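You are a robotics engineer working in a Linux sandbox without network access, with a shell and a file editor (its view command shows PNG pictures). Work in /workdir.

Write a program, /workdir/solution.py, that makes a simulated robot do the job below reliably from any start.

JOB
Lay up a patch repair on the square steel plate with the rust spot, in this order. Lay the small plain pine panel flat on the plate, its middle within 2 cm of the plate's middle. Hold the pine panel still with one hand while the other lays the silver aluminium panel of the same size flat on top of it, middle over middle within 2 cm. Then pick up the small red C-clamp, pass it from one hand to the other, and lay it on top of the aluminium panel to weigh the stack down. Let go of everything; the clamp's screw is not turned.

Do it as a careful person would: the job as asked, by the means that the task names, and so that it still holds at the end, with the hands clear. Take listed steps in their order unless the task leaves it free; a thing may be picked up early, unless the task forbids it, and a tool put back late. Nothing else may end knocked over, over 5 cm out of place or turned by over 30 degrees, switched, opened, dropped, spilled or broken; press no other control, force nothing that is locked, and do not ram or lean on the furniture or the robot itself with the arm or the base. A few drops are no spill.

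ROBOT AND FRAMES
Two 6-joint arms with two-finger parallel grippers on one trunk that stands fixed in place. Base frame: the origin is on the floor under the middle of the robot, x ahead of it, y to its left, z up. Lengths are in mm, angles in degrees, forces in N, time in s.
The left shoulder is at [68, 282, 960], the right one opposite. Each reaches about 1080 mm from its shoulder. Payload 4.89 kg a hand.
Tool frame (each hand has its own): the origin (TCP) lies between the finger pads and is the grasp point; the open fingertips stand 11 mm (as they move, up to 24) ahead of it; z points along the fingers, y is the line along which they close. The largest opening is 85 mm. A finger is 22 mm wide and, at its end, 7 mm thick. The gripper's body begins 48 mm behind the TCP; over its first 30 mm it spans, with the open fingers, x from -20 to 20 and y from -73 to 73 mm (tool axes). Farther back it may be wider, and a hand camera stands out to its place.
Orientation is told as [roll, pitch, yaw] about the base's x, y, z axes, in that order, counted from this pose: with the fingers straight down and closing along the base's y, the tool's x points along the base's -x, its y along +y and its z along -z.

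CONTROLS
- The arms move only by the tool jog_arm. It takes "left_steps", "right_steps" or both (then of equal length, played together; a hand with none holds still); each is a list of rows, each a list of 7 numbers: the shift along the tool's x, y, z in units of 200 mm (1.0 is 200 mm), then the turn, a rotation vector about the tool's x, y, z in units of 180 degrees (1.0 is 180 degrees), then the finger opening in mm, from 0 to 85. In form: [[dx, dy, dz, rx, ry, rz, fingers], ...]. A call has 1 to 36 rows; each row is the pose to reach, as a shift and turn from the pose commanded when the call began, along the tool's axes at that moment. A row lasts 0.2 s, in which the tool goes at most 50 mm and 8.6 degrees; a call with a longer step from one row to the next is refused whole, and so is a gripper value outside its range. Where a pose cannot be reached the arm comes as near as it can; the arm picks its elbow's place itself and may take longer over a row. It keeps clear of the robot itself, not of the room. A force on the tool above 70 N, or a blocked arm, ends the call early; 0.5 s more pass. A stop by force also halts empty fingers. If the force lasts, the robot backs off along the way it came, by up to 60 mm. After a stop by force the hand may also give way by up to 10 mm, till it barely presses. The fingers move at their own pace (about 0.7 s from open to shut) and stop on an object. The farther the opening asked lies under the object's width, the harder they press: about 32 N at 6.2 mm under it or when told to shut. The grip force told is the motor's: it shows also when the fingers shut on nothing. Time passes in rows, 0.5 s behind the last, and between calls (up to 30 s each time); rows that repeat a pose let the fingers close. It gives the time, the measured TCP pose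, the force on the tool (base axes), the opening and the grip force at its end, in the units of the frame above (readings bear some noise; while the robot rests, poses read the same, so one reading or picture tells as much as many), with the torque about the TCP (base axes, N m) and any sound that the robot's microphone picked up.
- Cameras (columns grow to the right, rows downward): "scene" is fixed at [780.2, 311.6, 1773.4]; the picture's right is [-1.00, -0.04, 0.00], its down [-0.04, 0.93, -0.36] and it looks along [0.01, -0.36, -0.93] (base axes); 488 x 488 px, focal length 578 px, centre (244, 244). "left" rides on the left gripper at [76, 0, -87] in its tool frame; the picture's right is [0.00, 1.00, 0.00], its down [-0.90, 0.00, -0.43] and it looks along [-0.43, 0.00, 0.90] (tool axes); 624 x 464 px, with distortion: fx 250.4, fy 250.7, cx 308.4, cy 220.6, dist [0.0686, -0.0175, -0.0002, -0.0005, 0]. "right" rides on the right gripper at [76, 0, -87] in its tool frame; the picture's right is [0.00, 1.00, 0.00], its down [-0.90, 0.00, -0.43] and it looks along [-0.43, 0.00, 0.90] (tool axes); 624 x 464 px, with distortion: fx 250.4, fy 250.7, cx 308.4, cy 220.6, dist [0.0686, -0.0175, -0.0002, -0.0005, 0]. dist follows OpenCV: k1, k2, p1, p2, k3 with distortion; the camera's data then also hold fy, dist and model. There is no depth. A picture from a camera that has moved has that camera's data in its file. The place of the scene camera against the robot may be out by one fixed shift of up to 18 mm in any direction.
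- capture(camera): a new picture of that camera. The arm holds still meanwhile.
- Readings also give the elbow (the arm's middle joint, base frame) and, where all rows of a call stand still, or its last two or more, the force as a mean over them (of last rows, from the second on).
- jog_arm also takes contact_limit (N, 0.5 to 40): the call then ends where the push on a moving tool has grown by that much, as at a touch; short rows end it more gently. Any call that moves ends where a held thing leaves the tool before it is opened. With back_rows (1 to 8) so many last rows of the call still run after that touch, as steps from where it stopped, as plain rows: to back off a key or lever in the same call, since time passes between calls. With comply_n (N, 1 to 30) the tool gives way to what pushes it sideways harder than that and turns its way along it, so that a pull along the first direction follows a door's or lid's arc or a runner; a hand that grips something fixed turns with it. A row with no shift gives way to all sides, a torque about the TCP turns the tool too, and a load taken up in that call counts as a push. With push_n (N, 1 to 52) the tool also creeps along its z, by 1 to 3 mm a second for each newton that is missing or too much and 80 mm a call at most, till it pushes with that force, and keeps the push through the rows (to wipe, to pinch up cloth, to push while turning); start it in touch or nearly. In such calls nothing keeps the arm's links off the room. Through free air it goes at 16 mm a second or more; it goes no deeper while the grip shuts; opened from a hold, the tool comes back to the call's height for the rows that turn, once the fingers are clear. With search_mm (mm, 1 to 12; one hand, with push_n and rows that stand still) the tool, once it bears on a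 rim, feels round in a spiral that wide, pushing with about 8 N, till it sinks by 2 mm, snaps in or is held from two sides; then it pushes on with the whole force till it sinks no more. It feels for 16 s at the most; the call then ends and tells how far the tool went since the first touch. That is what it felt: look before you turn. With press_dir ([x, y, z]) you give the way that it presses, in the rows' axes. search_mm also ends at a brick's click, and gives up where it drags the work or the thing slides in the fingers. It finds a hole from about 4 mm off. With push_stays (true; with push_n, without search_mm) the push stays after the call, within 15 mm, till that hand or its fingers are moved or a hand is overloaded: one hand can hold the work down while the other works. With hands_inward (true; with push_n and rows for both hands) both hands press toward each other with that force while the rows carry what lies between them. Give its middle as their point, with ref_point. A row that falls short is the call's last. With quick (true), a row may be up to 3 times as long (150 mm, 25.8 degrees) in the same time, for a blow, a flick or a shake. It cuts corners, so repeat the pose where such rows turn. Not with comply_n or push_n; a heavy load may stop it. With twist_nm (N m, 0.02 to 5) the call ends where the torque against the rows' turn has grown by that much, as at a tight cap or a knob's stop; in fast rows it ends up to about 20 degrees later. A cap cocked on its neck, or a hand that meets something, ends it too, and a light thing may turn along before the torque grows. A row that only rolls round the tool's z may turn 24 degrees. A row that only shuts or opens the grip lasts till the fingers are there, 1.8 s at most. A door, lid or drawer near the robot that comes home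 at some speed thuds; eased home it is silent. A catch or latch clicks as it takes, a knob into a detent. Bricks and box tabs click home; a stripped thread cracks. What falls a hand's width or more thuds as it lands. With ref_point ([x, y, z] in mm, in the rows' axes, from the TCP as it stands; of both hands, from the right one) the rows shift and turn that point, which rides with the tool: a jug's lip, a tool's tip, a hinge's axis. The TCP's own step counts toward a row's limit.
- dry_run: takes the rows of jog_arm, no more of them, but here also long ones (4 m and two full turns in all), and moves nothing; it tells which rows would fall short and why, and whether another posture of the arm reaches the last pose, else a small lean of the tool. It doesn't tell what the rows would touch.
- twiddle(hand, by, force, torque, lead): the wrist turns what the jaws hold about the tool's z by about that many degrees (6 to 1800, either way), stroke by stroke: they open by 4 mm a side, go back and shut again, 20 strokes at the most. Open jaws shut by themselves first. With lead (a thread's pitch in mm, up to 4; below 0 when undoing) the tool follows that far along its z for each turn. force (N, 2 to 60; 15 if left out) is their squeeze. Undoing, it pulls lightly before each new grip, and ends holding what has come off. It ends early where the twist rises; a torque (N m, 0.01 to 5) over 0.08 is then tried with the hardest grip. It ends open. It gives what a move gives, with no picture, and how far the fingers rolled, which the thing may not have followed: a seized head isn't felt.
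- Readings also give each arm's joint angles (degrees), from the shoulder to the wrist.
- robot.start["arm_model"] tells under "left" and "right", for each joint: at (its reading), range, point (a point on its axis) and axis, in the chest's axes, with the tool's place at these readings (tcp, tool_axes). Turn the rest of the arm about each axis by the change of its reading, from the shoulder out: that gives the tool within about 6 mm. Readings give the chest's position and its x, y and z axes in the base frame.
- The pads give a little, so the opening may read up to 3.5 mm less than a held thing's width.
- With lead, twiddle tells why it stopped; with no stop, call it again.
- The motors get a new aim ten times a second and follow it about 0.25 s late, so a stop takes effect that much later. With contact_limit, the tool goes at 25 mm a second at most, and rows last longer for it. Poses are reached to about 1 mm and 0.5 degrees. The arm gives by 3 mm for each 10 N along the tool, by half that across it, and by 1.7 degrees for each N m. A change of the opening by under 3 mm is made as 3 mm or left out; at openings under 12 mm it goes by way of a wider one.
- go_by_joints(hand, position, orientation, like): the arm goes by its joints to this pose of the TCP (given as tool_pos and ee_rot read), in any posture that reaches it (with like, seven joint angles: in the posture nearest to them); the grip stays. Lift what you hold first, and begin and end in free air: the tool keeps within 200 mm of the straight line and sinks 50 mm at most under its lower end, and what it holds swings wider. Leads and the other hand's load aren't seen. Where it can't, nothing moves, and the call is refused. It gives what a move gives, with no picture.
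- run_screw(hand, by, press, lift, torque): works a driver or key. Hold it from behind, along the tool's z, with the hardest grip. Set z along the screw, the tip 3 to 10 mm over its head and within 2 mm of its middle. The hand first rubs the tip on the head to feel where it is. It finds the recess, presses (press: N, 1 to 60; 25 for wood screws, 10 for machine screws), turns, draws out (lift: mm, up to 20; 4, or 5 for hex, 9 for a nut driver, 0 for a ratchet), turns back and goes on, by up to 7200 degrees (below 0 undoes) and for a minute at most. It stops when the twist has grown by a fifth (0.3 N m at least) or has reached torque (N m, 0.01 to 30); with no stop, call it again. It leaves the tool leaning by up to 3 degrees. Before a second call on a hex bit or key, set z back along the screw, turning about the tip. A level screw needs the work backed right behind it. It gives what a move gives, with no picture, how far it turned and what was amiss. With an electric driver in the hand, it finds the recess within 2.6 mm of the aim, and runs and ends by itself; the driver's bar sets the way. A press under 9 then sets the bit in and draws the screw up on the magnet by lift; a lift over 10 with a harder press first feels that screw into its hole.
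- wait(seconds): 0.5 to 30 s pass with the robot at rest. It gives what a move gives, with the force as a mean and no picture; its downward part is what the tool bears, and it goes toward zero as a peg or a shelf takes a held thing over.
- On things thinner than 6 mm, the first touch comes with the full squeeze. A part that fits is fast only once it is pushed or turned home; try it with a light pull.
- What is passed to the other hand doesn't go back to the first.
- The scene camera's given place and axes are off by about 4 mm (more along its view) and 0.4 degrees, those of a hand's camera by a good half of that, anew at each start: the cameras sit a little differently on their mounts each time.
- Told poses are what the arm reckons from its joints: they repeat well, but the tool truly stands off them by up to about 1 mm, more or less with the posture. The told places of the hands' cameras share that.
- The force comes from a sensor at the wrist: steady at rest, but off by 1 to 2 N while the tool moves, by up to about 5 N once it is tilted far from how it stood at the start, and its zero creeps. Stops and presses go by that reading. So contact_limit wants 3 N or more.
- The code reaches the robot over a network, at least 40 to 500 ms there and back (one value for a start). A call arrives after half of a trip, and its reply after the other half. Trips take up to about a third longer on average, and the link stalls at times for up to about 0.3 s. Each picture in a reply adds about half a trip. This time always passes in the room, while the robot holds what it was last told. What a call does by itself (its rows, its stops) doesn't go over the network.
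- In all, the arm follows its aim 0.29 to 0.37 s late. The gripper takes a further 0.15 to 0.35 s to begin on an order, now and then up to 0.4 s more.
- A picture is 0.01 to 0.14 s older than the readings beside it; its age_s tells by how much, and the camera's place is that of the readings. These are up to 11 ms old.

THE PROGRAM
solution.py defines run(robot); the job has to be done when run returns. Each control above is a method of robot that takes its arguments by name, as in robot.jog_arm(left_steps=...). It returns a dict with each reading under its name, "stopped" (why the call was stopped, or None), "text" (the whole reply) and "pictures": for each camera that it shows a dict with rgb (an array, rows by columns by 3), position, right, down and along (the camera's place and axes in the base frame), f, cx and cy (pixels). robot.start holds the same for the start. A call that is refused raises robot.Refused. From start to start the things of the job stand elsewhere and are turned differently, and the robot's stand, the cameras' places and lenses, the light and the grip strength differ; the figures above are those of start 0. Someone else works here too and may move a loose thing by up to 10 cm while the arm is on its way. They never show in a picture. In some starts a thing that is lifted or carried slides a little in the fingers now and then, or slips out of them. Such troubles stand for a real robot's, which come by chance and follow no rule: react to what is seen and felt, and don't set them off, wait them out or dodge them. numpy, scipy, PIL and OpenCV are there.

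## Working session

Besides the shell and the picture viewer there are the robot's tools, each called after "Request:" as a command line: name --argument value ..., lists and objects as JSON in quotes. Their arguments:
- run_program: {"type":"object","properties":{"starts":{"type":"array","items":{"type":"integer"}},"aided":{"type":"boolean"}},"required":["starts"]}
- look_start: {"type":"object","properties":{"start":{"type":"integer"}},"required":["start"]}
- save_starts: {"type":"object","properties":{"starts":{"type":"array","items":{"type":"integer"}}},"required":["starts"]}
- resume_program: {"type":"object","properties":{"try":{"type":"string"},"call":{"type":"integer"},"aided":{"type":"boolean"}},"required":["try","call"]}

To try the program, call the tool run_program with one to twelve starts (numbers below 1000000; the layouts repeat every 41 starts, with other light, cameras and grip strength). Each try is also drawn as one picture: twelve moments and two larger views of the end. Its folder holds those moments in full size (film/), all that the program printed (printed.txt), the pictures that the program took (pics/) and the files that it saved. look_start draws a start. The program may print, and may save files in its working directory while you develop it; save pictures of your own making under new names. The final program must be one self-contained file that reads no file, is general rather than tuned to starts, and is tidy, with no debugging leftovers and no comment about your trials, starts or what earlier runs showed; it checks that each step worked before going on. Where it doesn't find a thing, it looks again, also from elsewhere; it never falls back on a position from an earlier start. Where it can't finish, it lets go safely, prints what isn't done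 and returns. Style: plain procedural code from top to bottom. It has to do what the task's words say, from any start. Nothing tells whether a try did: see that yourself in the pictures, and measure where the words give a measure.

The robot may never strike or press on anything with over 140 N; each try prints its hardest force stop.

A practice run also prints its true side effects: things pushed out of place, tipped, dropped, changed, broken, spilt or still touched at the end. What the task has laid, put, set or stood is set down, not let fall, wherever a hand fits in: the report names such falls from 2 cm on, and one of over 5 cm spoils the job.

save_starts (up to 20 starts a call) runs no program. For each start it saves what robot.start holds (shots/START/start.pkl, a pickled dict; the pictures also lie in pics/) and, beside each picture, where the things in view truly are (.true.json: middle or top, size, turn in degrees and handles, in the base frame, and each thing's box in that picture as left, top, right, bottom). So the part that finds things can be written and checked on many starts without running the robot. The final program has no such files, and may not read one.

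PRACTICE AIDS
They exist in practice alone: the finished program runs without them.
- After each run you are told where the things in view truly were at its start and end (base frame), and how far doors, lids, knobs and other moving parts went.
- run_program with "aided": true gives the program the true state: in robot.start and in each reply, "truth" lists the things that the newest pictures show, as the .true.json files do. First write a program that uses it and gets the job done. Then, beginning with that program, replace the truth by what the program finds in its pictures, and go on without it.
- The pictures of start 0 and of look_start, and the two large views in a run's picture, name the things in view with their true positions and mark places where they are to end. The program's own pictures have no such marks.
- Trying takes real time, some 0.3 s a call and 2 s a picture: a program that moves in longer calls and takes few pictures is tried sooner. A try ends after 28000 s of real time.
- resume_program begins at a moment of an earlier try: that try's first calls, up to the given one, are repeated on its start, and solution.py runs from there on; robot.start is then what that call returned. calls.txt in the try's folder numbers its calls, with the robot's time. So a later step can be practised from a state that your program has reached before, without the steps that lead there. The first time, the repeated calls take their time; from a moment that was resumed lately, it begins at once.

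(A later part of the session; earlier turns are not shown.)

```bash
cd /workdir && cat src/c_find.py src/d_room.py
```

```text
# ---------------------------------------------------------------- finding things in a picture

# Points on the cross that marks a panel's middle, then points between its arms.
MARK = np.array([(r * np.cos(a), r * np.sin(a), 10) for first, radii in ((0, (4, 7.5)), (0.785, (8, 12)))
                 for r in radii for a in first + np.arange(4) * np.pi / 2])


def face_edges(corners, facing, spacing):
    """Points round a face as rows of three vectors: place, way out over the edge, face's normal.

    The way out is as long as the next edge, which tells how broad the face is there.
    """
    corners, rows = np.array(corners, float), []
    for a, b, c in zip(corners, np.roll(corners, -1, 0), np.roll(corners, -2, 0)):
        count = max(2, round(norm(b - a) / spacing))
        out = cross(unit(b - a), facing) * norm(c - b)
        rows += [(a + (b - a) * (k + 1) / (count + 1), out, facing) for k in range(count)]
    return rows


@lru_cache(maxsize=None)
def outline(name, sides=False):
    """The edges of a thing's top, and of a panel's sides if asked for, in the thing's own frame."""
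    if name == CLAMP:
        chain = [(12.5, 38.5), (12.5, 47.5), (-28, 47.5), (-28, -22.5), (12.5, -22.5),
                 (12.5, -13.5), (-19, -13.5), (-19, 38.5)]
        return np.array(face_edges([(a, b, 0) for a, b in chain], UP, 6))
    bevel = 1.7 if name == PLATE else 0
    x, y, z = np.array(SIZE[name]) / 2 - (bevel, bevel, 0)
    top = np.array([(x, y, z), (-x, y, z), (-x, -y, z), (x, -y, z)])
    rows = face_edges(top, UP, (x + y) / 14)
    for a, b in zip(top, np.roll(top, -1, 0)) if sides and name != PLATE else ():
        rows += face_edges([b, a, a - 2 * z * UP, b - 2 * z * UP], cross(unit(b - a), UP), 8)
    return np.array(rows)


def face_points(name):
    if name == CLAMP:
        return np.array([(-23.5, y, 0) for y in range(-14, 40, 9)] + list(product((-12, 0, 8), (43, -18), [0])))
    return outline(name)[::3, 0] * (0.75, 0.75, 1)


def likeness(name, colours):
    """How far colours are those of the thing, from 0 to 1."""
    bright, warm, yellow = np.moveaxis(colours, -1, 0)
    if name == CLAMP:
        return np.clip((-yellow - 0.12) / 0.3, 0, 1) * np.clip(warm / 0.2, 0, 1)
    lit = np.clip((bright - 1.42) / 0.1, 0, 1)
    if name == PINE:
        return lit * np.clip((yellow - 0.02) / 0.05, 0, 1) * np.clip((0.28 - yellow) / 0.06, 0, 1)
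    return lit * np.clip((0.13 - warm) / 0.1, 0, 1) * np.clip((0.1 - abs(yellow)) / 0.05, 0, 1)


def match(view, name, frames, slack):
    """For each pose: how well the thing's shape fits within slack, and how much of it is in sight."""
    def pixels(local):
        return project(view, local @ frames[:, :3, :3].transpose(0, 2, 1) + frames[:, None, :3, 3])

    eye = (view.frame[:3, 3] - frames[:, :3, 3])[:, None] @ frames[:, :3, :3]
    edges = outline(name, slack < 2.5)
    edges = edges[(((eye[0] - edges[:, 0]) * edges[:, 2]).sum(axis=1) > 0) | (edges[:, 2, 2] > 0)]
    points, breadth, facing = edges[:, 0], norm(edges[:, 1], axis=1), edges[:, 2]
    out, ray = edges[:, 1] / breadth[:, None], eye - points
    above, beyond = (ray * facing).sum(axis=2, keepdims=True), (ray * out).sum(axis=2, keepdims=True)
    across = (above * out - beyond * facing) / np.hypot(above, beyond)
    per_mm = view.focal[0] / max(40, (frames[0, :3, 3] - view.frame[:3, 3]) @ view.frame[:3, 2])
    slack = max(slack, 1.3 / per_mm)
    colours = blurred(view.colours, 0.55 * slack * per_mm)
    if name == CLAMP:
        # Its sides are as red as its top, so the near rim shows at the bottom of the bars.
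        points = points - 6.5 * np.tanh(8 * beyond / norm(ray, axis=2, keepdims=True)) * UP - 0.5 * out
    inner, outer = pixels(points - slack * across), pixels(points + slack * across)
    within = sample(colours, inner)
    if name == CLAMP:
        step, rough, worth = np.maximum(0, (sample(colours, outer) - within)[..., 2]) / 4, 0, np.ones(len(edges))
    else:
        step = norm(sample(colours, outer) - within, axis=2)
        rough = norm(sample(colours, pixels(points - (3 + 2 * slack) * across)) - within, axis=2)
        worth = np.clip(breadth * (above / np.hypot(above, beyond))[0, :, 0] / 8 - 0.8, 0, 1)
    weight = worth * sample(view.clear, inner) * sample(view.clear, outer) / max(1, worth.sum())
    score, share = (weight * step / (step + rough + 0.035)).sum(axis=1), weight.sum(axis=1)
    total = share + 0.1
    if name in (PINE, ALU):
        lines = cv2.morphologyEx(blurred(view.colours[..., 0], 0.7), cv2.MORPH_BLACKHAT, np.ones((7, 7)))
        lines = cv2.dilate(lines / (lines + 0.025), np.ones((1 + 2 * int(slack * per_mm / 3),) * 2))
        mark = pixels(MARK)
        on, off = sample(blurred(lines, 0.7), mark).reshape(-1, 2, 8).mean(axis=2).T
        shown = sample(view.clear, mark).min(axis=1) * np.clip(unit(eye[0, 0] - 10 * UP)[2] - 0.25, 0, 0.35)
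        score, total = score + shown * 1.15 * (on - off), total + shown
    return score / total, share


def fit_pose(view, name, guess, shift, spin, axes=(0, 1, 2)):
    """The best pose within shift and spin of the guess, how well it fits and how much is in sight.

    It is shifted along the guess's axes named first and turned about the last one.
    """
    spacing, frame = max(2, shift / 7), guess
    counts = [int(shift / spacing)] * (len(axes) - 1) + [int(spin / spacing / 1.5)]
    for _ in range(5):
        amounts = spacing * np.array(list(product(*[sorted(range(-n, n + 1), key=abs) for n in counts])))
        steps = np.tile(np.eye(4), (len(amounts), 1, 1))
        steps[:, axes[:-1], 3] = amounts[:, :-1]
        steps[:, :3, :3] = turn("xyz"[axes[-1]], 1.5 * amounts[:, -1:])
        fits, shares = match(view, name, frame @ steps, spacing)
        best = np.argmax(fits)
        frame, spacing, counts = frame @ steps[best], spacing / 2, [2] * len(axes)
    return frame, fits[best], shares[best]


def fit_askew(view, name, guess):
    """Like fit_pose for a thing that may lie at a slant, by ever smaller changes drawn at random."""
    random, best = np.random.default_rng(0), guess[None]
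    ray = unit(guess[:3, 3] - view.frame[:3, 3]) @ guess[:3, :3]
    for slack in np.geomspace(4.5, 0.5, 16):
        draws = random.normal(0, slack, (700, 7))
        steps = np.tile(np.eye(4), (len(draws), 1, 1))
        steps[:, :3, 3] = draws[:, :3] + 2 * draws[:, 3:4] * ray
        steps[:, :3, :3] = Rotation.from_rotvec(draws[:, 4:] * (2.5, 2, 1.3), degrees=True).as_matrix()
        frames = np.vstack([best, best[random.integers(len(best), size=len(steps))] @ steps])
        fits, shares = match(view, name, frames, slack)
        order = np.argsort(-fits)
        best = frames[order[:15]]
    return best[0], fits[order[0]], shares[order[0]]


def colour_share(view, name, frame):
    """How far the thing's face has the right colours, from 0 to 1; the plate needs its rust spot."""
    colours, face = blurred(view.colours, 1.5), face_points(name)
    pixels = project(view, apply(frame, [face, face * (0.35, 0.35, 1)]))
    weight, (rim, middle) = sample(view.clear, pixels)[0], sample(colours, pixels)
    share = (weight * likeness(name, rim)).sum() / max(weight.sum(), 2)
    if name == PLATE and not S.laid:
        share *= np.clip((np.median(rim[:, 2]) - middle[:, 2].mean()) / 0.03, 0, 1)
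    return min(1, share / 0.7)


def search(view, name, height):
    """Likely poses, best first, of the thing lying flat with its middle at this height."""
    ground = np.dstack(np.meshgrid(np.arange(540, 1200, 3), np.arange(-640, 540, 3),
                                   [height + face_points(name)[0, 2]])).astype(float)
    alike = sample(likeness(name, blurred(view.colours, 1)) * view.clear, project(view, ground))
    x, y = np.meshgrid(*[np.arange(-111, 112, 3)] * 2)
    period, peaks, found = {PLATE: 90, CLAMP: 360}.get(name, 180), 0, []
    for yaw in range(0, period, 10):
        local = np.dstack([x, y, 0 * x]) @ turn("z", yaw)
        beyond = np.min([(abs(local - middle) - np.array(size) / 2).max(axis=2)
                         for middle, size in PARTS[name]], axis=0)
        inside, border = beyond < 0, (beyond > 4) & (beyond < 20)
        kernel = inside / inside.sum() - border / border.sum()
        peaks = np.maximum(peaks, cv2.filter2D(alike, -1, kernel))
    for _ in range(5):
        row, column = np.unravel_index(np.argmax(peaks), peaks.shape)
        if peaks[row, column] < 0.15:
            break
        guess = pose([*ground[row, column, :2], height])
        frame, fit, share = fit_pose(view, name, guess, 21, period / 2)
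        found.append((fit * min(1, share / 0.6) * (0.4 + 0.6 * colour_share(view, name, frame)), frame))
        cv2.circle(peaks, (int(column), int(row)), 14, 0, -1)
    return sorted(found, key=lambda entry: -entry[0])


def mount_error(views, tool, gap):
    """How far a hand's camera truly sits from its given place, told by where the fingers show.

    The views belong to one opening of the fingers; tool is the hand's pose in the first.
    """
    y, z = gap / 2, tip_length(gap) - 0.2
    edges = [((9.7, y + 1.5, z), (9.7, y + 5.5, z), (0, 0, 1)),
             ((7, y, z), (-9, y, z), (0, -1, 0)),
             ((-12.3, y, z - 4), (-12.3, y, z - 30), (0, -1, 0)),
             ((9.7, y + 7, z - 2), (9.7, y + 7, z - 7), (0, 1, 0))]
    points = np.vstack([np.linspace(a, b, 6) * (1, j, 1) for a, b, _ in edges for j in (-1, 1)])
    normals = np.vstack([np.tile(n, (6, 1)) * (1, j, 1) for _, _, n in edges for j in (-1, 1)])
    error, spacing, span = np.zeros(3), 1.0, range(-7, 8)
    for _ in range(4):
        errors = error + spacing * np.array(list(product(span, repeat=3)))
        outer, inner = [project(views[0], apply(tool, points + out * normals - errors[:, None]))
                        for out in (0.5 + spacing / 2, -0.5 - spacing / 2)]
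        contrast = 0
        for view in views:
            bright = blurred(view.colours[..., 0], 0.7 + spacing)
            contrast += np.sqrt(np.maximum(sample(bright, outer) - sample(bright, inner), 0) + 0.02)
        error = errors[np.argmax(contrast.sum(axis=1))]
        spacing, span = spacing / 2, range(-3, 4)
    return error


# ---------------------------------------------------------------- room to move

GRID_CORNER, GRID_CELL, GRID_SHAPE = np.array([540.0, -700.0, BENCH]), 5.0, np.array([140, 280, 70])


def distance_to(name, frame, points):
    beyond = abs((points - frame[:3, 3]) @ frame[:3, :3]) - np.array(SIZE[name]) / 2
    return norm(np.maximum(beyond, 0), axis=1)


def grid_cells(points):
    return np.clip(np.rint((points - GRID_CORNER) / GRID_CELL).astype(int), 0, GRID_SHAPE - 1)


def map_clutter(points):
    """Keeps the distance to whatever else stands on the bench, from points on it."""
    inside = (points > GRID_CORNER) & (points < GRID_CORNER + GRID_CELL * GRID_SHAPE)
    points = points[inside.all(axis=1)]
    for name, frame in S.things.items():
        points = points[distance_to(name, frame, points) > 25]
    taken = np.zeros(GRID_SHAPE, bool)
    taken[tuple(grid_cells(points).T)] = True
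    taken = np.logical_or.accumulate(taken[..., ::-1], axis=2)[..., ::-1]
    S.clutter = distance_transform_edt(~taken, GRID_CELL).astype(np.float32)
    return points


def body_balls(name, frame):
    """A thing of the job as balls in the base frame."""
    x, y, z = np.array(SIZE[name]) / 2
    spots = product(np.linspace(8 - x, x - 8, 5), np.linspace(8 - y, y - 8, 5), [0])
    return np.column_stack([apply(frame, list(spots)), np.full(25, z + 2)])


def hand_balls(hand, tool):
    """The arm as it is now, with what it holds, at this pose of the tool."""
    balls = arm_balls(hand, tool, finger_gap(hand))
    if S.held[hand]:
        name, grip = S.held[hand]
        balls = np.vstack([balls, body_balls(name, tool @ inv(grip))])
    return balls


def clearance(balls, things, touched=()):
    """How much room an arm has, where 20 is ample and under 4 too little.

    The bench and the job's things are known better than the clutter and may come closer,
    closest of all to the fingers.
    """
    middles, radii = balls[:, :3], balls[:, 3]
    known, fingers = middles[:, 2] - BENCH - radii, np.inf
    for name, frame in things.items():
        distance = distance_to(name, frame, middles) - radii
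        known = np.minimum(known, distance)
        if name not in touched:
            fingers = min(fingers, distance[:FINGER_BALLS].min())
    clutter = S.clutter[tuple(grid_cells(middles).T)] - radii
    return min(clutter.min(), known[FINGER_BALLS:].min() + 8, 6 + 4 * fingers)


def shortfall(room, ample):
    return np.inf if room < 4 else (max(0, ample - room) / 4) ** 2


def hover(tool):
    """The pose from which the hand comes in to this one."""
    return shifted(tool, 30 * UP - 50 * tool[:3, 2])


def strain(hand, tool, gap, things, touched=()):
    """What it costs to work at this pose: nothing if there is reach and room to spare."""
    arms = posture(hand, tool), posture(hand, shifted(tool, 40 * UP)), posture(hand, hover(tool))
    if not all(arm.reachable for arm in arms):
        return np.inf
    room = clearance(arm_balls(hand, tool, gap), things, touched)
    if room >= 4:
        room = min(room, clearance(arm_balls(hand, hover(tool), gap), things))
    return shortfall(room, 20) + (max(790, *[arm.stretch for arm in arms]) - 790) ** 2 / 80


def route_cost(hand, poses):
    other = hand_balls(OTHER[hand], S.aim[OTHER[hand]])
    rooms = []
    for tool in [S.aim[hand]] + poses:
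        if rooms and not posture(hand, tool).reachable:
            return np.inf
        balls = hand_balls(hand, tool)
        rooms.append(min(clearance(balls, S.things), gap_between(balls, other)))
    allowance = max(0, 6 - rooms[0])
    return sum(shortfall(room + allowance, 28) for room in rooms)


def travel(hand, goal):
    """Takes the hand to the goal by the lowest way that is clear, with a load over the bench."""
    start, routes = S.aim[hand], []
    for rise, pull, detour in product((0, 40, 90, 150, 220), (0, 1), (0, 1)):
        height = min(min(start[2, 3], goal[2, 3]) + rise, 1130)
        corners = []
        for end in (start, goal):
            way = UP - pull * end[:3, 2]
            corners.append(shifted(end, way / way[2] * max(0, height - end[2, 3])))
        if detour:
            back = 780 if S.held[hand] else 640
            corners[1:1] = [shifted(corner, [min(0, back - corner[0, 3]), 0, 0]) for corner in corners]
        poses = [start]
        for corner in corners + [goal]:
            if not np.allclose(corner, poses[-1], atol=0.01):
                poses += line(hand, poses[-1], corner, 22 if S.held[hand] else 35)
        if len(poses) == 1:
            return
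        overhang = min(start[0, 3], goal[0, 3], 780) - min(tool[0, 3] for tool in poses)
        cost = len(poses) / 3 + (rise + 4 * max(0, overhang)) / 20 * bool(S.held[hand])
        if cost < min([route[0] for route in routes], default=np.inf):
            routes.append((cost + route_cost(hand, poses[1:]), poses[1:]))
    cost, poses = min(routes, key=lambda route: route[0])
    if cost == np.inf:
        raise Failed(f"the {hand} hand has no clear way")
    if not jog(hand, poses):
        if S.held[hand]:
            check_load(hand)
        raise Failed(f"the {hand} hand was stopped on its way")


def park(hand):
    """Takes an empty hand back, out of the other's way and out of the scene camera's sight line."""
    if not S.held[hand]:
        travel(hand, pose([590, -340 * SIDE[hand], 1060], pointing(0, 0)))


# ---------------------------------------------------------------- planning

HALF_TURN = pose([0, 0, 0], turn("z", 180))
PANEL_OPEN, CLAMP_OPEN = 65, 54


def width(name, grip):
    """How wide the thing is between the fingers."""
    if name != CLAMP:
        return 56
    return 40.5 if abs(grip[0, 1]) > 0.7 else 70


def opening_for(name, grip):
    return width(name, grip) + (13.5 if name == CLAMP else 9)


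def without(*names):
    return {name: frame for name, frame in S.things.items() if name not in names}


def both_ways(frame):
    return frame, frame @ HALF_TURN


def cheapest(options):
    """Of tuples that begin with a cost, the cheapest; its cost is infinite if there is none."""
    return min(options, key=lambda option: option[0], default=(np.inf, None))


def astride(name, direction, tilt, corner):
    """The tool in a thing's frame with a finger on either side of it.

    The fingers' lowest corner is at this place along direction, just above the thing's underside.
    """
    rotation, lean = pointing(direction, tilt), np.radians(abs(tilt))
    ahead = heading(direction) * (-1 if tilt < 0 else 1)
    tip = (corner + 11 * np.cos(lean)) * ahead + (2 - SIZE[name][2] / 2 + 11 * np.sin(lean)) * UP
    if name == CLAMP:
        tip += (-7.75, 0, 0) if direction % 180 else (-13, 12.5, 0)
    return pose(tip - tip_length(width(name, rotation)) * rotation[:, 2], rotation)


def grip_at(name, direction, tilt, place):
    """Like astride, but with the pads' middle at this place, halfway up the thing."""
    lean, depth = np.radians(max(abs(tilt), 1)), SIZE[name][2] / 2 - 2
    behind = depth * np.tan(lean)
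    ahead = min(depth / np.tan(lean), 22 / np.cos(lean) - behind)
    return astride(name, direction, tilt, place - (ahead - behind) / 2)


def panel_picks(name, things):
    """The right hand's ways to take a panel: cost, grip and the panel's pose that it refers to."""
    picks = []
    for tilt, place in product(range(-50, 51, 10), (0, -12, 12, -24, 24)):
        grip = grip_at(name, 0, tilt, place)
        cost, frame = cheapest((strain("right", frame @ grip, PANEL_OPEN, things, [name]), frame)
                               for frame in both_ways(things[name]))
        if cost < np.inf:
            picks.append((cost + (place / 14) ** 2 + abs(tilt) / 30, grip, frame))
    return picks


@lru_cache(maxsize=None)
def holds(pressing):
    """Ways to hold the pine that leave its top nearly free: cost, tool and the aluminium's pose.

    The fingers either grip one end by its sides or, shut, press on the rim of one long side.
    The aluminium lies off the middle by what they take up. Poses are in the pine's frame.
    """
    if not pressing:
        ways = []
        for tilt in (35, 45, -35, -45, -55, -65):
            lean = np.radians(abs(tilt))
            front = min(22 * np.cos(lean), 22 / np.cos(lean) - 18 * np.tan(lean))
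            tool = astride(PINE, 0 if tilt > 0 else 180, tilt, -35 - front)
            ways.append((0, tool, pose([13, 0, 20])))
        return ways
    ways = []
    for direction, tilt, roll in product(range(-140, -19, 10), range(35, 66, 6), (90, 270)):
        rotation = pointing(direction, tilt, roll)
        tips = np.array(list(product((-11, 11), (-7, 7), [tip_length(0)]))) @ rotation.T
        lowest = tips[tips[:, 2] < tips[:, 2].min() + 0.5]
        contact = lowest[np.argmin(lowest[:, 1])]
        offset = 4 + contact[1] - tips[:, 1].min() + 2.5
        ways += [(12 + (offset - 10) / 2, pose((place, 24, 10) - contact, rotation), pose([0, -offset, 20]))
                 for place in (0, 19, 38) if offset < 15.5]
    return ways


def plan_alu(pine, picks, pressing):
    """The best way to hold the pine at this pose and lay the aluminium on it, with its cost."""
    things, best = without(PINE, ALU), (np.inf, None)
    usual = pine @ pose([0, -13, 20] if pressing else [13, 0, 20])
    layers = []
    for (cost, grip, source), way in product(picks, both_ways(np.eye(4))):
        cost += strain("right", usual @ way @ grip, PANEL_OPEN, things)
        if cost < np.inf:
            layers.append((cost, grip, source, way))
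    layers.sort(key=lambda layer: layer[0])
    gap = 0 if pressing else PANEL_OPEN
    for base, holder, alu in holds(pressing) if layers else ():
        base += strain("left", pine @ holder, gap, things, [PLATE])
        if base + layers[0][0] >= best[0]:
            continue
        left = arm_balls("left", pine @ holder, 0 if pressing else SIZE[PINE][1])
        for cost, grip, source, way in layers:
            if base + cost >= best[0]:
                break
            tool = pine @ alu @ way @ grip
            cost += base + shortfall(min(gap_between(left, arm_balls("right", at, PANEL_OPEN))
                                         for at in (tool, hover(tool))), 15)
            if cost < best[0]:
                best = cost, SimpleNamespace(pine=pine, holder=holder, pressing=pressing,
                                             alu=alu @ way, grip=grip, source=source)
    return best


def plan_pine():
    """How to take the pine and where to lay it, so that the aluminium can follow."""
    alu_picks, picks = panel_picks(ALU, without(PINE)), panel_picks(PINE, S.things)
    middle, others, options = S.things[PLATE][:3, 3] + 16 * UP, without(PINE), []
    for pressing, nearer in product((False, True), (0, 9)) if picks else ():
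        if cheapest(options)[0] < 6 + 12 * pressing:
            continue
        for yaw in range(0, 360, 10):
            pine = pose(middle - (nearer, 0, 0), turn("z", yaw))
            later = plan_alu(pine, alu_picks, pressing)[0] + nearer / 3
            if later < cheapest(options)[0]:
                options += [(later + cost + strain("right", goal @ grip, PANEL_OPEN, others, [PLATE]),
                             (source, grip, goal))
                            for (cost, grip, source), goal in product(picks, both_ways(pine))]
    return cheapest(options)


def clamp_grips():
    """Grips across the clamp: cost, grip and the end (handle or far jaw) that the hand leans to."""
    return [(abs(tilt - 35) / 15, grip_at(CLAMP, direction, tilt, place), direction)
            for direction, place in ((90, -2), (270, -42)) for tilt in range(0, 61, 10)]


def clamp_goals():
    """Poses with the clamp's weight over the aluminium's middle, about along its length."""
    return [(abs(yaw) / 10, way @ pose([0, 0, 18], turn("z", 90 + yaw)) @ pose([6, -7, 0]))
            for way in both_ways(S.things[ALU]) for yaw in (0, -10, 10, -20, 20)]


def plan_meeting(giver, grip, second):
    """The best pose for the clamp to change hands at, low over a free part of the bench."""
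    things, options = without(CLAMP), []
    for y, z, yaw in product(range(-240, 241, 80), (885, 930), range(0, 360, 30)):
        frame = pose([800, y, z], turn("z", yaw))
        if SIDE[giver] * (frame @ second)[1, 2] > 0.01 or SIDE[giver] * (frame @ grip)[1, 2] < -0.01:
            continue
        below = np.array([[800, y, BENCH]])
        nearest = min(distance_to(name, at, below)[0] for name, at in things.items())
        cost = max(0, 110 - nearest) / 15 + (z - 885) / 20 + abs(y) / 200
        if cost < cheapest(options)[0]:
            cost += strain(giver, frame @ grip, CLAMP_OPEN, things)
            cost += strain(OTHER[giver], frame @ second, CLAMP_OPEN, things)
            gap = gap_between(arm_balls(giver, frame @ grip, CLAMP_OPEN)[FINGER_BALLS:],
                              arm_balls(OTHER[giver], frame @ second, CLAMP_OPEN)[FINGER_BALLS:])
            options.append((cost + shortfall(gap, 20), frame))
    return cheapest(options)


def plan_clamp(givers):
    """Which hand takes the clamp, with which grip, the other hand's grip and where they meet."""
    pairs, best = [], (np.inf, None)
    for giver in givers:
        firsts = [(cost + strain(giver, S.things[CLAMP] @ grip, CLAMP_OPEN, S.things, [CLAMP]), grip, end)
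                  for cost, grip, end in clamp_grips()]
        seconds = [(cost + plan_goal(OTHER[giver], CLAMP, grip, clamp_goals())[0], grip, end)
                   for cost, grip, end in clamp_grips()]
        for (first_cost, grip, end), (second_cost, second, other_end) in product(firsts, seconds):
            if end != other_end:
                gap = gap_between(placed(gripper_balls(CLAMP_OPEN), grip),
                                  placed(gripper_balls(CLAMP_OPEN), second))
                pairs.append((first_cost + second_cost + shortfall(gap, 14), giver, grip, second))
    for cost, giver, grip, second in sorted(pairs, key=lambda pair: pair[0])[:12]:
        if cost < best[0]:
            extra, meeting = plan_meeting(giver, grip, second)
            best = cheapest([best, (cost + extra, (giver, grip, second, meeting))])
    return best


def plan_goal(hand, name, grip, goals):
    """Of goals (cost, pose) for a thing held by this grip, the one that is easiest to lay it at."""
    things, opening = without(name), opening_for(name, grip)
    return cheapest((cost + strain(hand, goal @ grip, opening, things, S.laid + [PLATE]), goal)
                    for cost, goal in goals)
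```

```bash
cd /workdir && cat src/e_look.py src/f_job.py
```

```text
# ---------------------------------------------------------------- looking

SURE = {PLATE: 0.5, PINE: 0.45, ALU: 0.45, CLAMP: 0.44}


def snap(camera):
    picture = S.robot.capture(camera=camera)["pictures"][camera]
    if camera == "scene":
        return view_of(picture)
    return view_of(picture, tool_pose(camera)[:3, :3] @ S.mount[camera])


def carried(hand):
    return tool_pose(hand) @ inv(S.held[hand][1])


def mask(view, name, position):
    """Marks what may stand between the camera and a thing at this position."""
    view.clear[:], eye = 1, view.frame[:3, 3]
    others = without(name)
    for hand in SIDE:
        balls = arm_balls(hand, tool_pose(hand), finger_gap(hand))
        hide(view, balls[norm(balls[:, :3] - eye, axis=1) < norm(position - eye) + 30])
        if S.held[hand] and S.held[hand][0] != name:
            others[S.held[hand][0]] = carried(hand)
    for other, frame in others.items():
        if frame[2, 3] > position[2] + 8:
            hide_box(view, frame, SIZE[other])


def confirm(view, name, guess, shift, spin, axes=(0, 1, 2), askew=False):
    """The thing's pose if the view shows it near the guess, else None."""
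    mask(view, name, guess[:3, 3])
    frame, fit, share = fit_pose(view, name, guess, shift, spin, axes)
    if askew:
        slanted = fit_askew(view, name, frame)
        if slanted[1] > max(fit + 0.06, SURE[name] + 0.06):
            frame, fit, share = slanted
    return frame if share > 0.15 and fit > SURE[name] * 1.1 * share / (share + 0.1) else None


def top_under(name, position):
    """The height of the surface that the thing would rest on at this place."""
    return max([BENCH] + [frame[2, 3] + SIZE[other][2] / 2 for other, frame in without(name, CLAMP).items()
                          if frame[2, 3] < position[2] - 2
                          and distance_to(other, frame, np.array([[*position[:2], frame[2, 3]]])) < 1])


def candidates(view, name):
    """Likely poses, best first, of the thing lying on the bench or on another thing."""
    half, found = SIZE[name][2] / 2, []
    mask(view, name, np.array([800, 0, BENCH + 999]))
    tops = {top_under(name, frame[:3, 3] + 5 * UP) for frame in S.things.values() if name != PLATE}
    for top in tops | {BENCH}:
        found += [(quality, frame) for quality, frame in search(view, name, top + half)
                  if quality > SURE[name] / 2 and abs(top_under(name, frame[:3, 3]) - top) < 3
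                  and all(norm(frame[:3, 3] - at[:3, 3]) > 14 for at in without(name).values())]
    return [frame for _, frame in sorted(found, key=lambda entry: -entry[0])]


def look(position):
    """A close view of this place from the empty hand that gets there best."""
    options = []
    for hand, direction, tilt in product(SIDE, (0, -25, 25, -50, 50), (0, 15, 30, 45)):
        rotation = pointing(direction, tilt)
        tool = pose(position - rotation @ (55, 0, 165), rotation)
        arm = posture(hand, tool)
        if arm.reachable and arm.stretch < 795 and not S.held[hand]:
            cost = shortfall(clearance(arm_balls(hand, tool, 85), S.things), 35)
            cost += tilt / 15 + abs(direction) / 40 + SIDE[hand] * (position[1] - 50) / 150
            options.append((cost + norm(tool[:3, 3] - S.aim[hand][:3, 3]) / 400, (hand, tool)))
    cost, choice = cheapest(options)
    if cost == np.inf:
        return None
    hand, tool = choice
    park(OTHER[hand])
    S.opening[hand] = 85
    travel(hand, tool)
    return snap(hand)


def guesses(name):
    """Where to look for a thing: where it was, where the scene camera shows it, all over."""
    if name in S.things:
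        yield S.things[name]
    for hand in SIDE:
        park(hand)
    yield from candidates(snap("scene"), name)[:3]
    for y, x in product((0, -220, 220, -440), (760, 960)):
        yield pose([x, y, BENCH + SIZE[name][2] / 2])


def locate(name):
    """Finds the thing and measures its pose from close by."""
    for guess in guesses(name):
        for _ in range(2):
            view = look(guess[:3, 3])
            if view is None:
                break
            frame = confirm(view, name, guess, 24, 12, askew=name != PLATE)
            if frame is not None:
                S.things[name] = frame
                return
            found = candidates(view, name)
            if not found:
                break
            guess = found[0]
    raise Failed(f"the {name} is not to be found")


def survey():
    """Checks where the hands' cameras sit and maps what stands on the bench."""
    points = []
    for hand, y in (("left", 130), ("right", -250)):
        leaning = pose([730, y, 1070], pointing(0, 22))
        tools = (pose([666, 40 if hand == "left" else -200, 983], pointing(0, 0)),
                 shifted(leaning, (-34, 0, -37)), leaning, shifted(leaning, (0, 50, 0)))
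        park(OTHER[hand])
        views = []
        for tool in tools:
            travel(hand, tool)
            views.append(snap(hand))
            hide(views[-1], placed(gripper_balls(85), tool))
        S.mount[hand] = mount_error(views[:1], tools[0], finger_gap(hand))
        points += [stereo_points(views[2], other) for other in (views[1], views[3])]
    points = np.vstack(points)
    points = points[points[:, 2] > BENCH + 24]
    return points[cKDTree(points).query_ball_point(points, 7, return_length=True) >= 14]


# ---------------------------------------------------------------- handling

def back_out(hand):
    move(hand, hover(S.aim[hand]), 12)


def come_in(hand, tool, slack):
    """Moves in from the hover, feeling its way; backs out if it is stopped more than slack short."""
    move(hand, hover(tool))
    move(hand, tool, 5, contact_limit=6)
    if norm(tool_pose(hand)[:3, 3] - tool[:3, 3]) > slack:
        back_out(hand)
        raise Failed(f"something was in the {hand} hand's way")


def sighted(hand, name, frame):
    """The thing's pose as the hand's camera shows it now, near where it should be."""
    frame = confirm(snap(hand), name, frame, 12, 9)
    if frame is None:
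        raise Failed(f"the {name} is not where it was")
    return frame


def let_go(hand, opening):
    S.held[hand] = None
    set_fingers(hand, opening)
    back_out(hand)


def close_on(hand, name, grip):
    if abs(set_fingers(hand, width(name, grip) - 10) - width(name, grip)) > 4:
        let_go(hand, opening_for(name, grip))
        raise Failed(f"the {hand} hand didn't get hold of the {name}")


def take_hold(hand, name, frame, grip):
    """Grips a thing that lies at about this pose, and gives the pose that it has in the fingers."""
    S.opening[hand] = opening_for(name, grip)
    travel(hand, hover(frame @ grip))
    frame = sighted(hand, name, frame)
    come_in(hand, frame @ grip, 7)
    seen = confirm(snap(hand), name, frame, 6, 3, (0, 1, 2, 2))
    if seen is None:
        back_out(hand)
        raise Failed(f"the {name} moved as the hand came")
    S.bias[hand] = (seen[:3, 3] - frame[:3, 3]) @ S.aim[hand][:3, :3]
    close_on(hand, name, grip)
    return frame


def check_load(hand):
    """Makes sure that the hand still has its load; if not, it is looked for below the hand."""
    name, grip = S.held[hand]
    if abs(finger_gap(hand) - width(name, grip)) > 5 or "left the tool" in str(S.reading["stopped"]):
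        frame = carried(hand)
        height = top_under(name, frame[:3, 3]) + SIZE[name][2] / 2
        S.things[name] = pose([*frame[:2, 3], height], turn("z", azimuth(frame[:3, 0])))
        let_go(hand, opening_for(name, grip))
        raise Failed(f"the {name} slipped out of the {hand} hand")


def pick(hand, name, frame, grip):
    park(OTHER[hand])
    frame = take_hold(hand, name, frame, grip)
    S.held[hand] = name, inv(frame) @ tool_pose(hand)
    del S.things[name]
    move(hand, shifted(S.aim[hand], 40 * UP), 10)
    check_load(hand)


def check_seat(hand, view):
    """Measures how the load sits in the fingers now; it can slide and turn between the pads."""
    check_load(hand)
    name, grip = S.held[hand]
    closing = int(np.argmax(abs(grip[:3, 1])))
    bias = S.aim[hand][:3, :3] @ S.bias[hand]
    frame = shifted(carried(hand), bias)
    mask(view, name, frame[:3, 3])
    seen, fit, _ = fit_pose(view, name, frame, 14, 15, (1 - closing, 2, closing))
    if fit > max(SURE[name] - 0.1, match(view, name, frame[None], 1)[0][0] + 0.08):
        S.held[hand] = name, inv(shifted(seen, -bias)) @ tool_pose(hand)


def lay(hand, goal, support=None):
    """Lays the load down at the goal, which follows the support as the hand's camera shows it."""
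    name, grip = S.held[hand]
    travel(hand, hover(goal @ grip))
    view = snap(hand)
    check_seat(hand, view)
    if support:
        seen = confirm(view, support, S.things[support], 12, 9)
        if seen is None:
            raise Failed(f"the {support} is not where it was")
        goal = seen @ inv(S.things[support]) @ goal
        S.things[support] = seen
    tool = goal @ S.held[hand][1]
    come_in(hand, shifted(tool, 8 * UP), 8)
    touched = not move(hand, shifted(tool, -5 * UP), 1, contact_limit=4)
    check_load(hand)
    if not touched:
        back_out(hand)
        raise Failed(f"the {name} met nothing to rest on")
    S.things[name] = goal
    let_go(hand, opening_for(name, grip))


def free_place(hand, avoid=()):
    """The best pose on a free part of the bench for the hand's load, clear of these balls."""
    name, grip = S.held[hand]
    now, goals = carried(hand), []
    for x, y, spin in product((800, 850), range(-480, 321, 40), (0, -45, 45, -90, 90)):
        goal = pose([x, y, BENCH + SIZE[name][2] / 2], turn("z", azimuth(now[:3, 0]) + spin))
        body = body_balls(name, goal)
        room = min([S.clutter[tuple(grid_cells(body[:, :3]).T)].min()]
                   + [distance_to(other, at, body[:, :3]).min() for other, at in S.things.items()])
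        cost = shortfall(room / 2 - 10, 25) + abs(spin) / 30 + norm(goal[:3, 3] - now[:3, 3]) / 100
        for balls in avoid if cost < np.inf else ():
            cost += shortfall(gap_between(hand_balls(hand, hover(goal @ grip)), balls) / 3, 30)
        goals.append((cost, goal))
    cost, goal = plan_goal(hand, name, grip, [entry for entry in goals if entry[0] < np.inf])
    if cost == np.inf:
        raise Failed(f"there is no free place for the {name}")
    return goal


def bring_nearer(name):
    """Lays a thing that can't be taken in the right way where there is more room round it."""
    places = (0,) if name == CLAMP else (0, -18, 18, -36, 36)
    grips = [(abs(place) / 9 + abs(tilt) / 30, grip_at(name, direction, tilt, place))
             for direction, tilt, place in product((0, 180), range(-45, 61, 15), places)]
    if name == CLAMP:
        grips += [(cost, grip) for cost, grip, _ in clamp_grips()]
    grips += [(cost + 8, shifted(grip, (SIZE[name][2] - 9) * UP)) for cost, grip in grips]
    frame = S.things[name]
    cost, choice = cheapest((cost + strain(hand, frame @ grip, opening_for(name, grip), S.things, [name]),
                             (hand, grip)) for hand in SIDE for cost, grip in grips)
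    if cost == np.inf:
        raise Failed(f"the {name} is out of reach")
    hand, grip = choice
    pick(hand, name, frame, grip)
    lay(hand, free_place(hand, [body_balls(name, frame)]))


# ---------------------------------------------------------------- the job

def lay_pine():
    cost, plan = plan_pine()
    if cost == np.inf:
        return bring_nearer(min((PINE, ALU), key=lambda name: len(panel_picks(name, S.things))))
    source, grip, goal = plan
    pick("right", PINE, source, grip)
    lay("right", goal, PLATE)
    S.laid.append(PINE)


def press_on(frame, holder):
    """Presses the left hand's shut fingers on the pine, and gives the pine's pose."""
    S.opening["left"] = 0
    travel("left", hover(frame @ holder))
    frame = sighted("left", PINE, frame)
    tool = frame @ holder
    come_in("left", shifted(tool, 5 * UP), 3)
    if move("left", shifted(tool, -8 * UP), 1, contact_limit=4):
        back_out("left")
        raise Failed("the left hand missed the pine panel")
    down = [float(part) for part in -tool[2, :3]]
    jog("left", [S.aim["left"]] * 4, push_n=8, press_dir=down, push_stays=True)
    return frame


def lay_aluminium():
    picks = panel_picks(ALU, S.things)
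    cost, plan = cheapest(plan_alu(pine, picks, pressing)
                          for pine in both_ways(S.things[PINE]) for pressing in (False, True))
    if cost == np.inf:
        S.laid.clear()
        raise Failed("both hands can't get at the pine panel as it lies")
    pick("right", ALU, plan.source, plan.grip)
    holder = plan.pine @ plan.holder
    aside = free_place("right", [arm_balls("left", at, PANEL_OPEN) for at in (holder, hover(holder))])
    travel("right", hover(aside @ plan.grip))
    if plan.pressing:
        pine = press_on(plan.pine, plan.holder)
    else:
        pine = take_hold("left", PINE, plan.pine, plan.holder)
    S.things[PINE] = pine
    try:
        lay("right", pine @ plan.alu)
        S.laid.append(ALU)
    finally:
        with suppress(Failed):
            travel("right", hover(aside @ plan.grip))
        let_go("left", 0 if plan.pressing else PANEL_OPEN)


def pass_clamp(givers):
    """One hand picks the clamp up and passes it to the other, which is named in the answer."""
    cost, plan = plan_clamp(givers)
    if cost > 15 and not S.moved_clamp:
        S.moved_clamp = True
        bring_nearer(CLAMP)
        locate(CLAMP)
        cost, plan = plan_clamp(givers)
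    if cost == np.inf:
        S.moved_clamp = False
        raise Failed("there is no way to pass the clamp from where it lies")
    giver, grip, second, meeting = plan
    taker = OTHER[giver]
    pick(giver, CLAMP, S.things[CLAMP], grip)
    travel(giver, meeting @ grip)
    check_seat(giver, snap(giver))
    frame = take_hold(taker, CLAMP, carried(giver), second)
    S.held[taker], S.taker = (CLAMP, inv(frame) @ tool_pose(taker)), taker
    let_go(giver, opening_for(CLAMP, grip))
    park(giver)
    check_load(taker)


def lay_clamp():
    retakes = [(cost + strain(S.taker, S.things[CLAMP] @ grip, CLAMP_OPEN, S.things, [CLAMP])
                + plan_goal(S.taker, CLAMP, grip, clamp_goals())[0], grip)
               for cost, grip, _ in clamp_grips() if S.taker]
    cost, grip = cheapest(retakes)
    if cost < np.inf:
        pick(S.taker, CLAMP, S.things[CLAMP], grip)
    else:
        pass_clamp([OTHER[S.taker]] if S.taker else list(SIDE))
    cost, goal = plan_goal(S.taker, CLAMP, S.held[S.taker][1], clamp_goals())
    if cost == np.inf:
        raise Failed("the clamp can't be laid on the stack with this grip")
    lay(S.taker, goal, ALU)
    S.laid.append(CLAMP)


def rests_on(name, below, within):
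    """Whether the thing lies flat on the other, with their middles no farther apart than this."""
    off = S.things[name][:3, 3] - S.things[below][:3, 3] - (SIZE[name][2] + SIZE[below][2]) / 2 * UP
    return abs(off[2]) < 6 and norm(off[:2]) < within and S.things[name][2, 2] > 0.98


def take_stock(names):
    """Measures these things anew, and counts as laid only what lies well on the one below."""
    for name in names:
        if name != PINE or ALU not in S.laid or not rests_on(ALU, PINE, 40):
            locate(name)
    for count, name in enumerate(S.laid):
        if not rests_on(name, ORDER[count], 24 if name == CLAMP else 18):
            print(f"The {name} doesn't lie well on the {ORDER[count]}.")
            del S.laid[count:]


def empty_hands():
    """Lays whatever is still held on a free part of the bench."""
    for hand in SIDE:
        if S.held[hand]:
            check_load(hand)
            park(OTHER[hand])
            lay(hand, free_place(hand))


def run(robot):
    S.robot, S.reading = robot, robot.start
    S.shoulder = {hand: np.add(robot.start["chest position"], robot.start["arm_model"][hand]["point"][0])
                  for hand in SIDE}
    S.aim = {hand: tool_pose(hand) for hand in SIDE}
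    S.opening, S.held = dict.fromkeys(SIDE, 85), dict.fromkeys(SIDE)
    S.mount, S.bias = dict.fromkeys(SIDE, np.zeros(3)), {}
    S.things, S.laid, S.taker, S.moved_clamp = {}, [], None, False
    S.clutter = np.full(GRID_SHAPE, 999, np.float32)

    points = survey()
    map_clutter(points)
    for hand in SIDE:
        park(hand)
    scene = snap("scene")
    for name in ORDER:
        for frame in candidates(scene, name)[:1]:
            S.things[name] = frame
    doubtful = everything = PLATE, CLAMP, ALU, PINE
    for _ in range(10):
        try:
            empty_hands()
            take_stock(doubtful)
            points = map_clutter(points)
            if len(S.laid) == 3:
                break
            (lay_pine, lay_aluminium, lay_clamp)[len(S.laid)]()
            doubtful = everything if len(S.laid) in (0, 3) else S.laid[::-1]
        except (Failed, robot.Refused) as trouble:
            print(f"Trying again: {trouble}.")
            doubtful = everything
    with suppress(Failed):
        empty_hands()
    for hand in SIDE:
        park(hand)
    for name in ORDER[1 + len(S.laid):]:
        print(f"Not done: the {name} isn't laid.")
```

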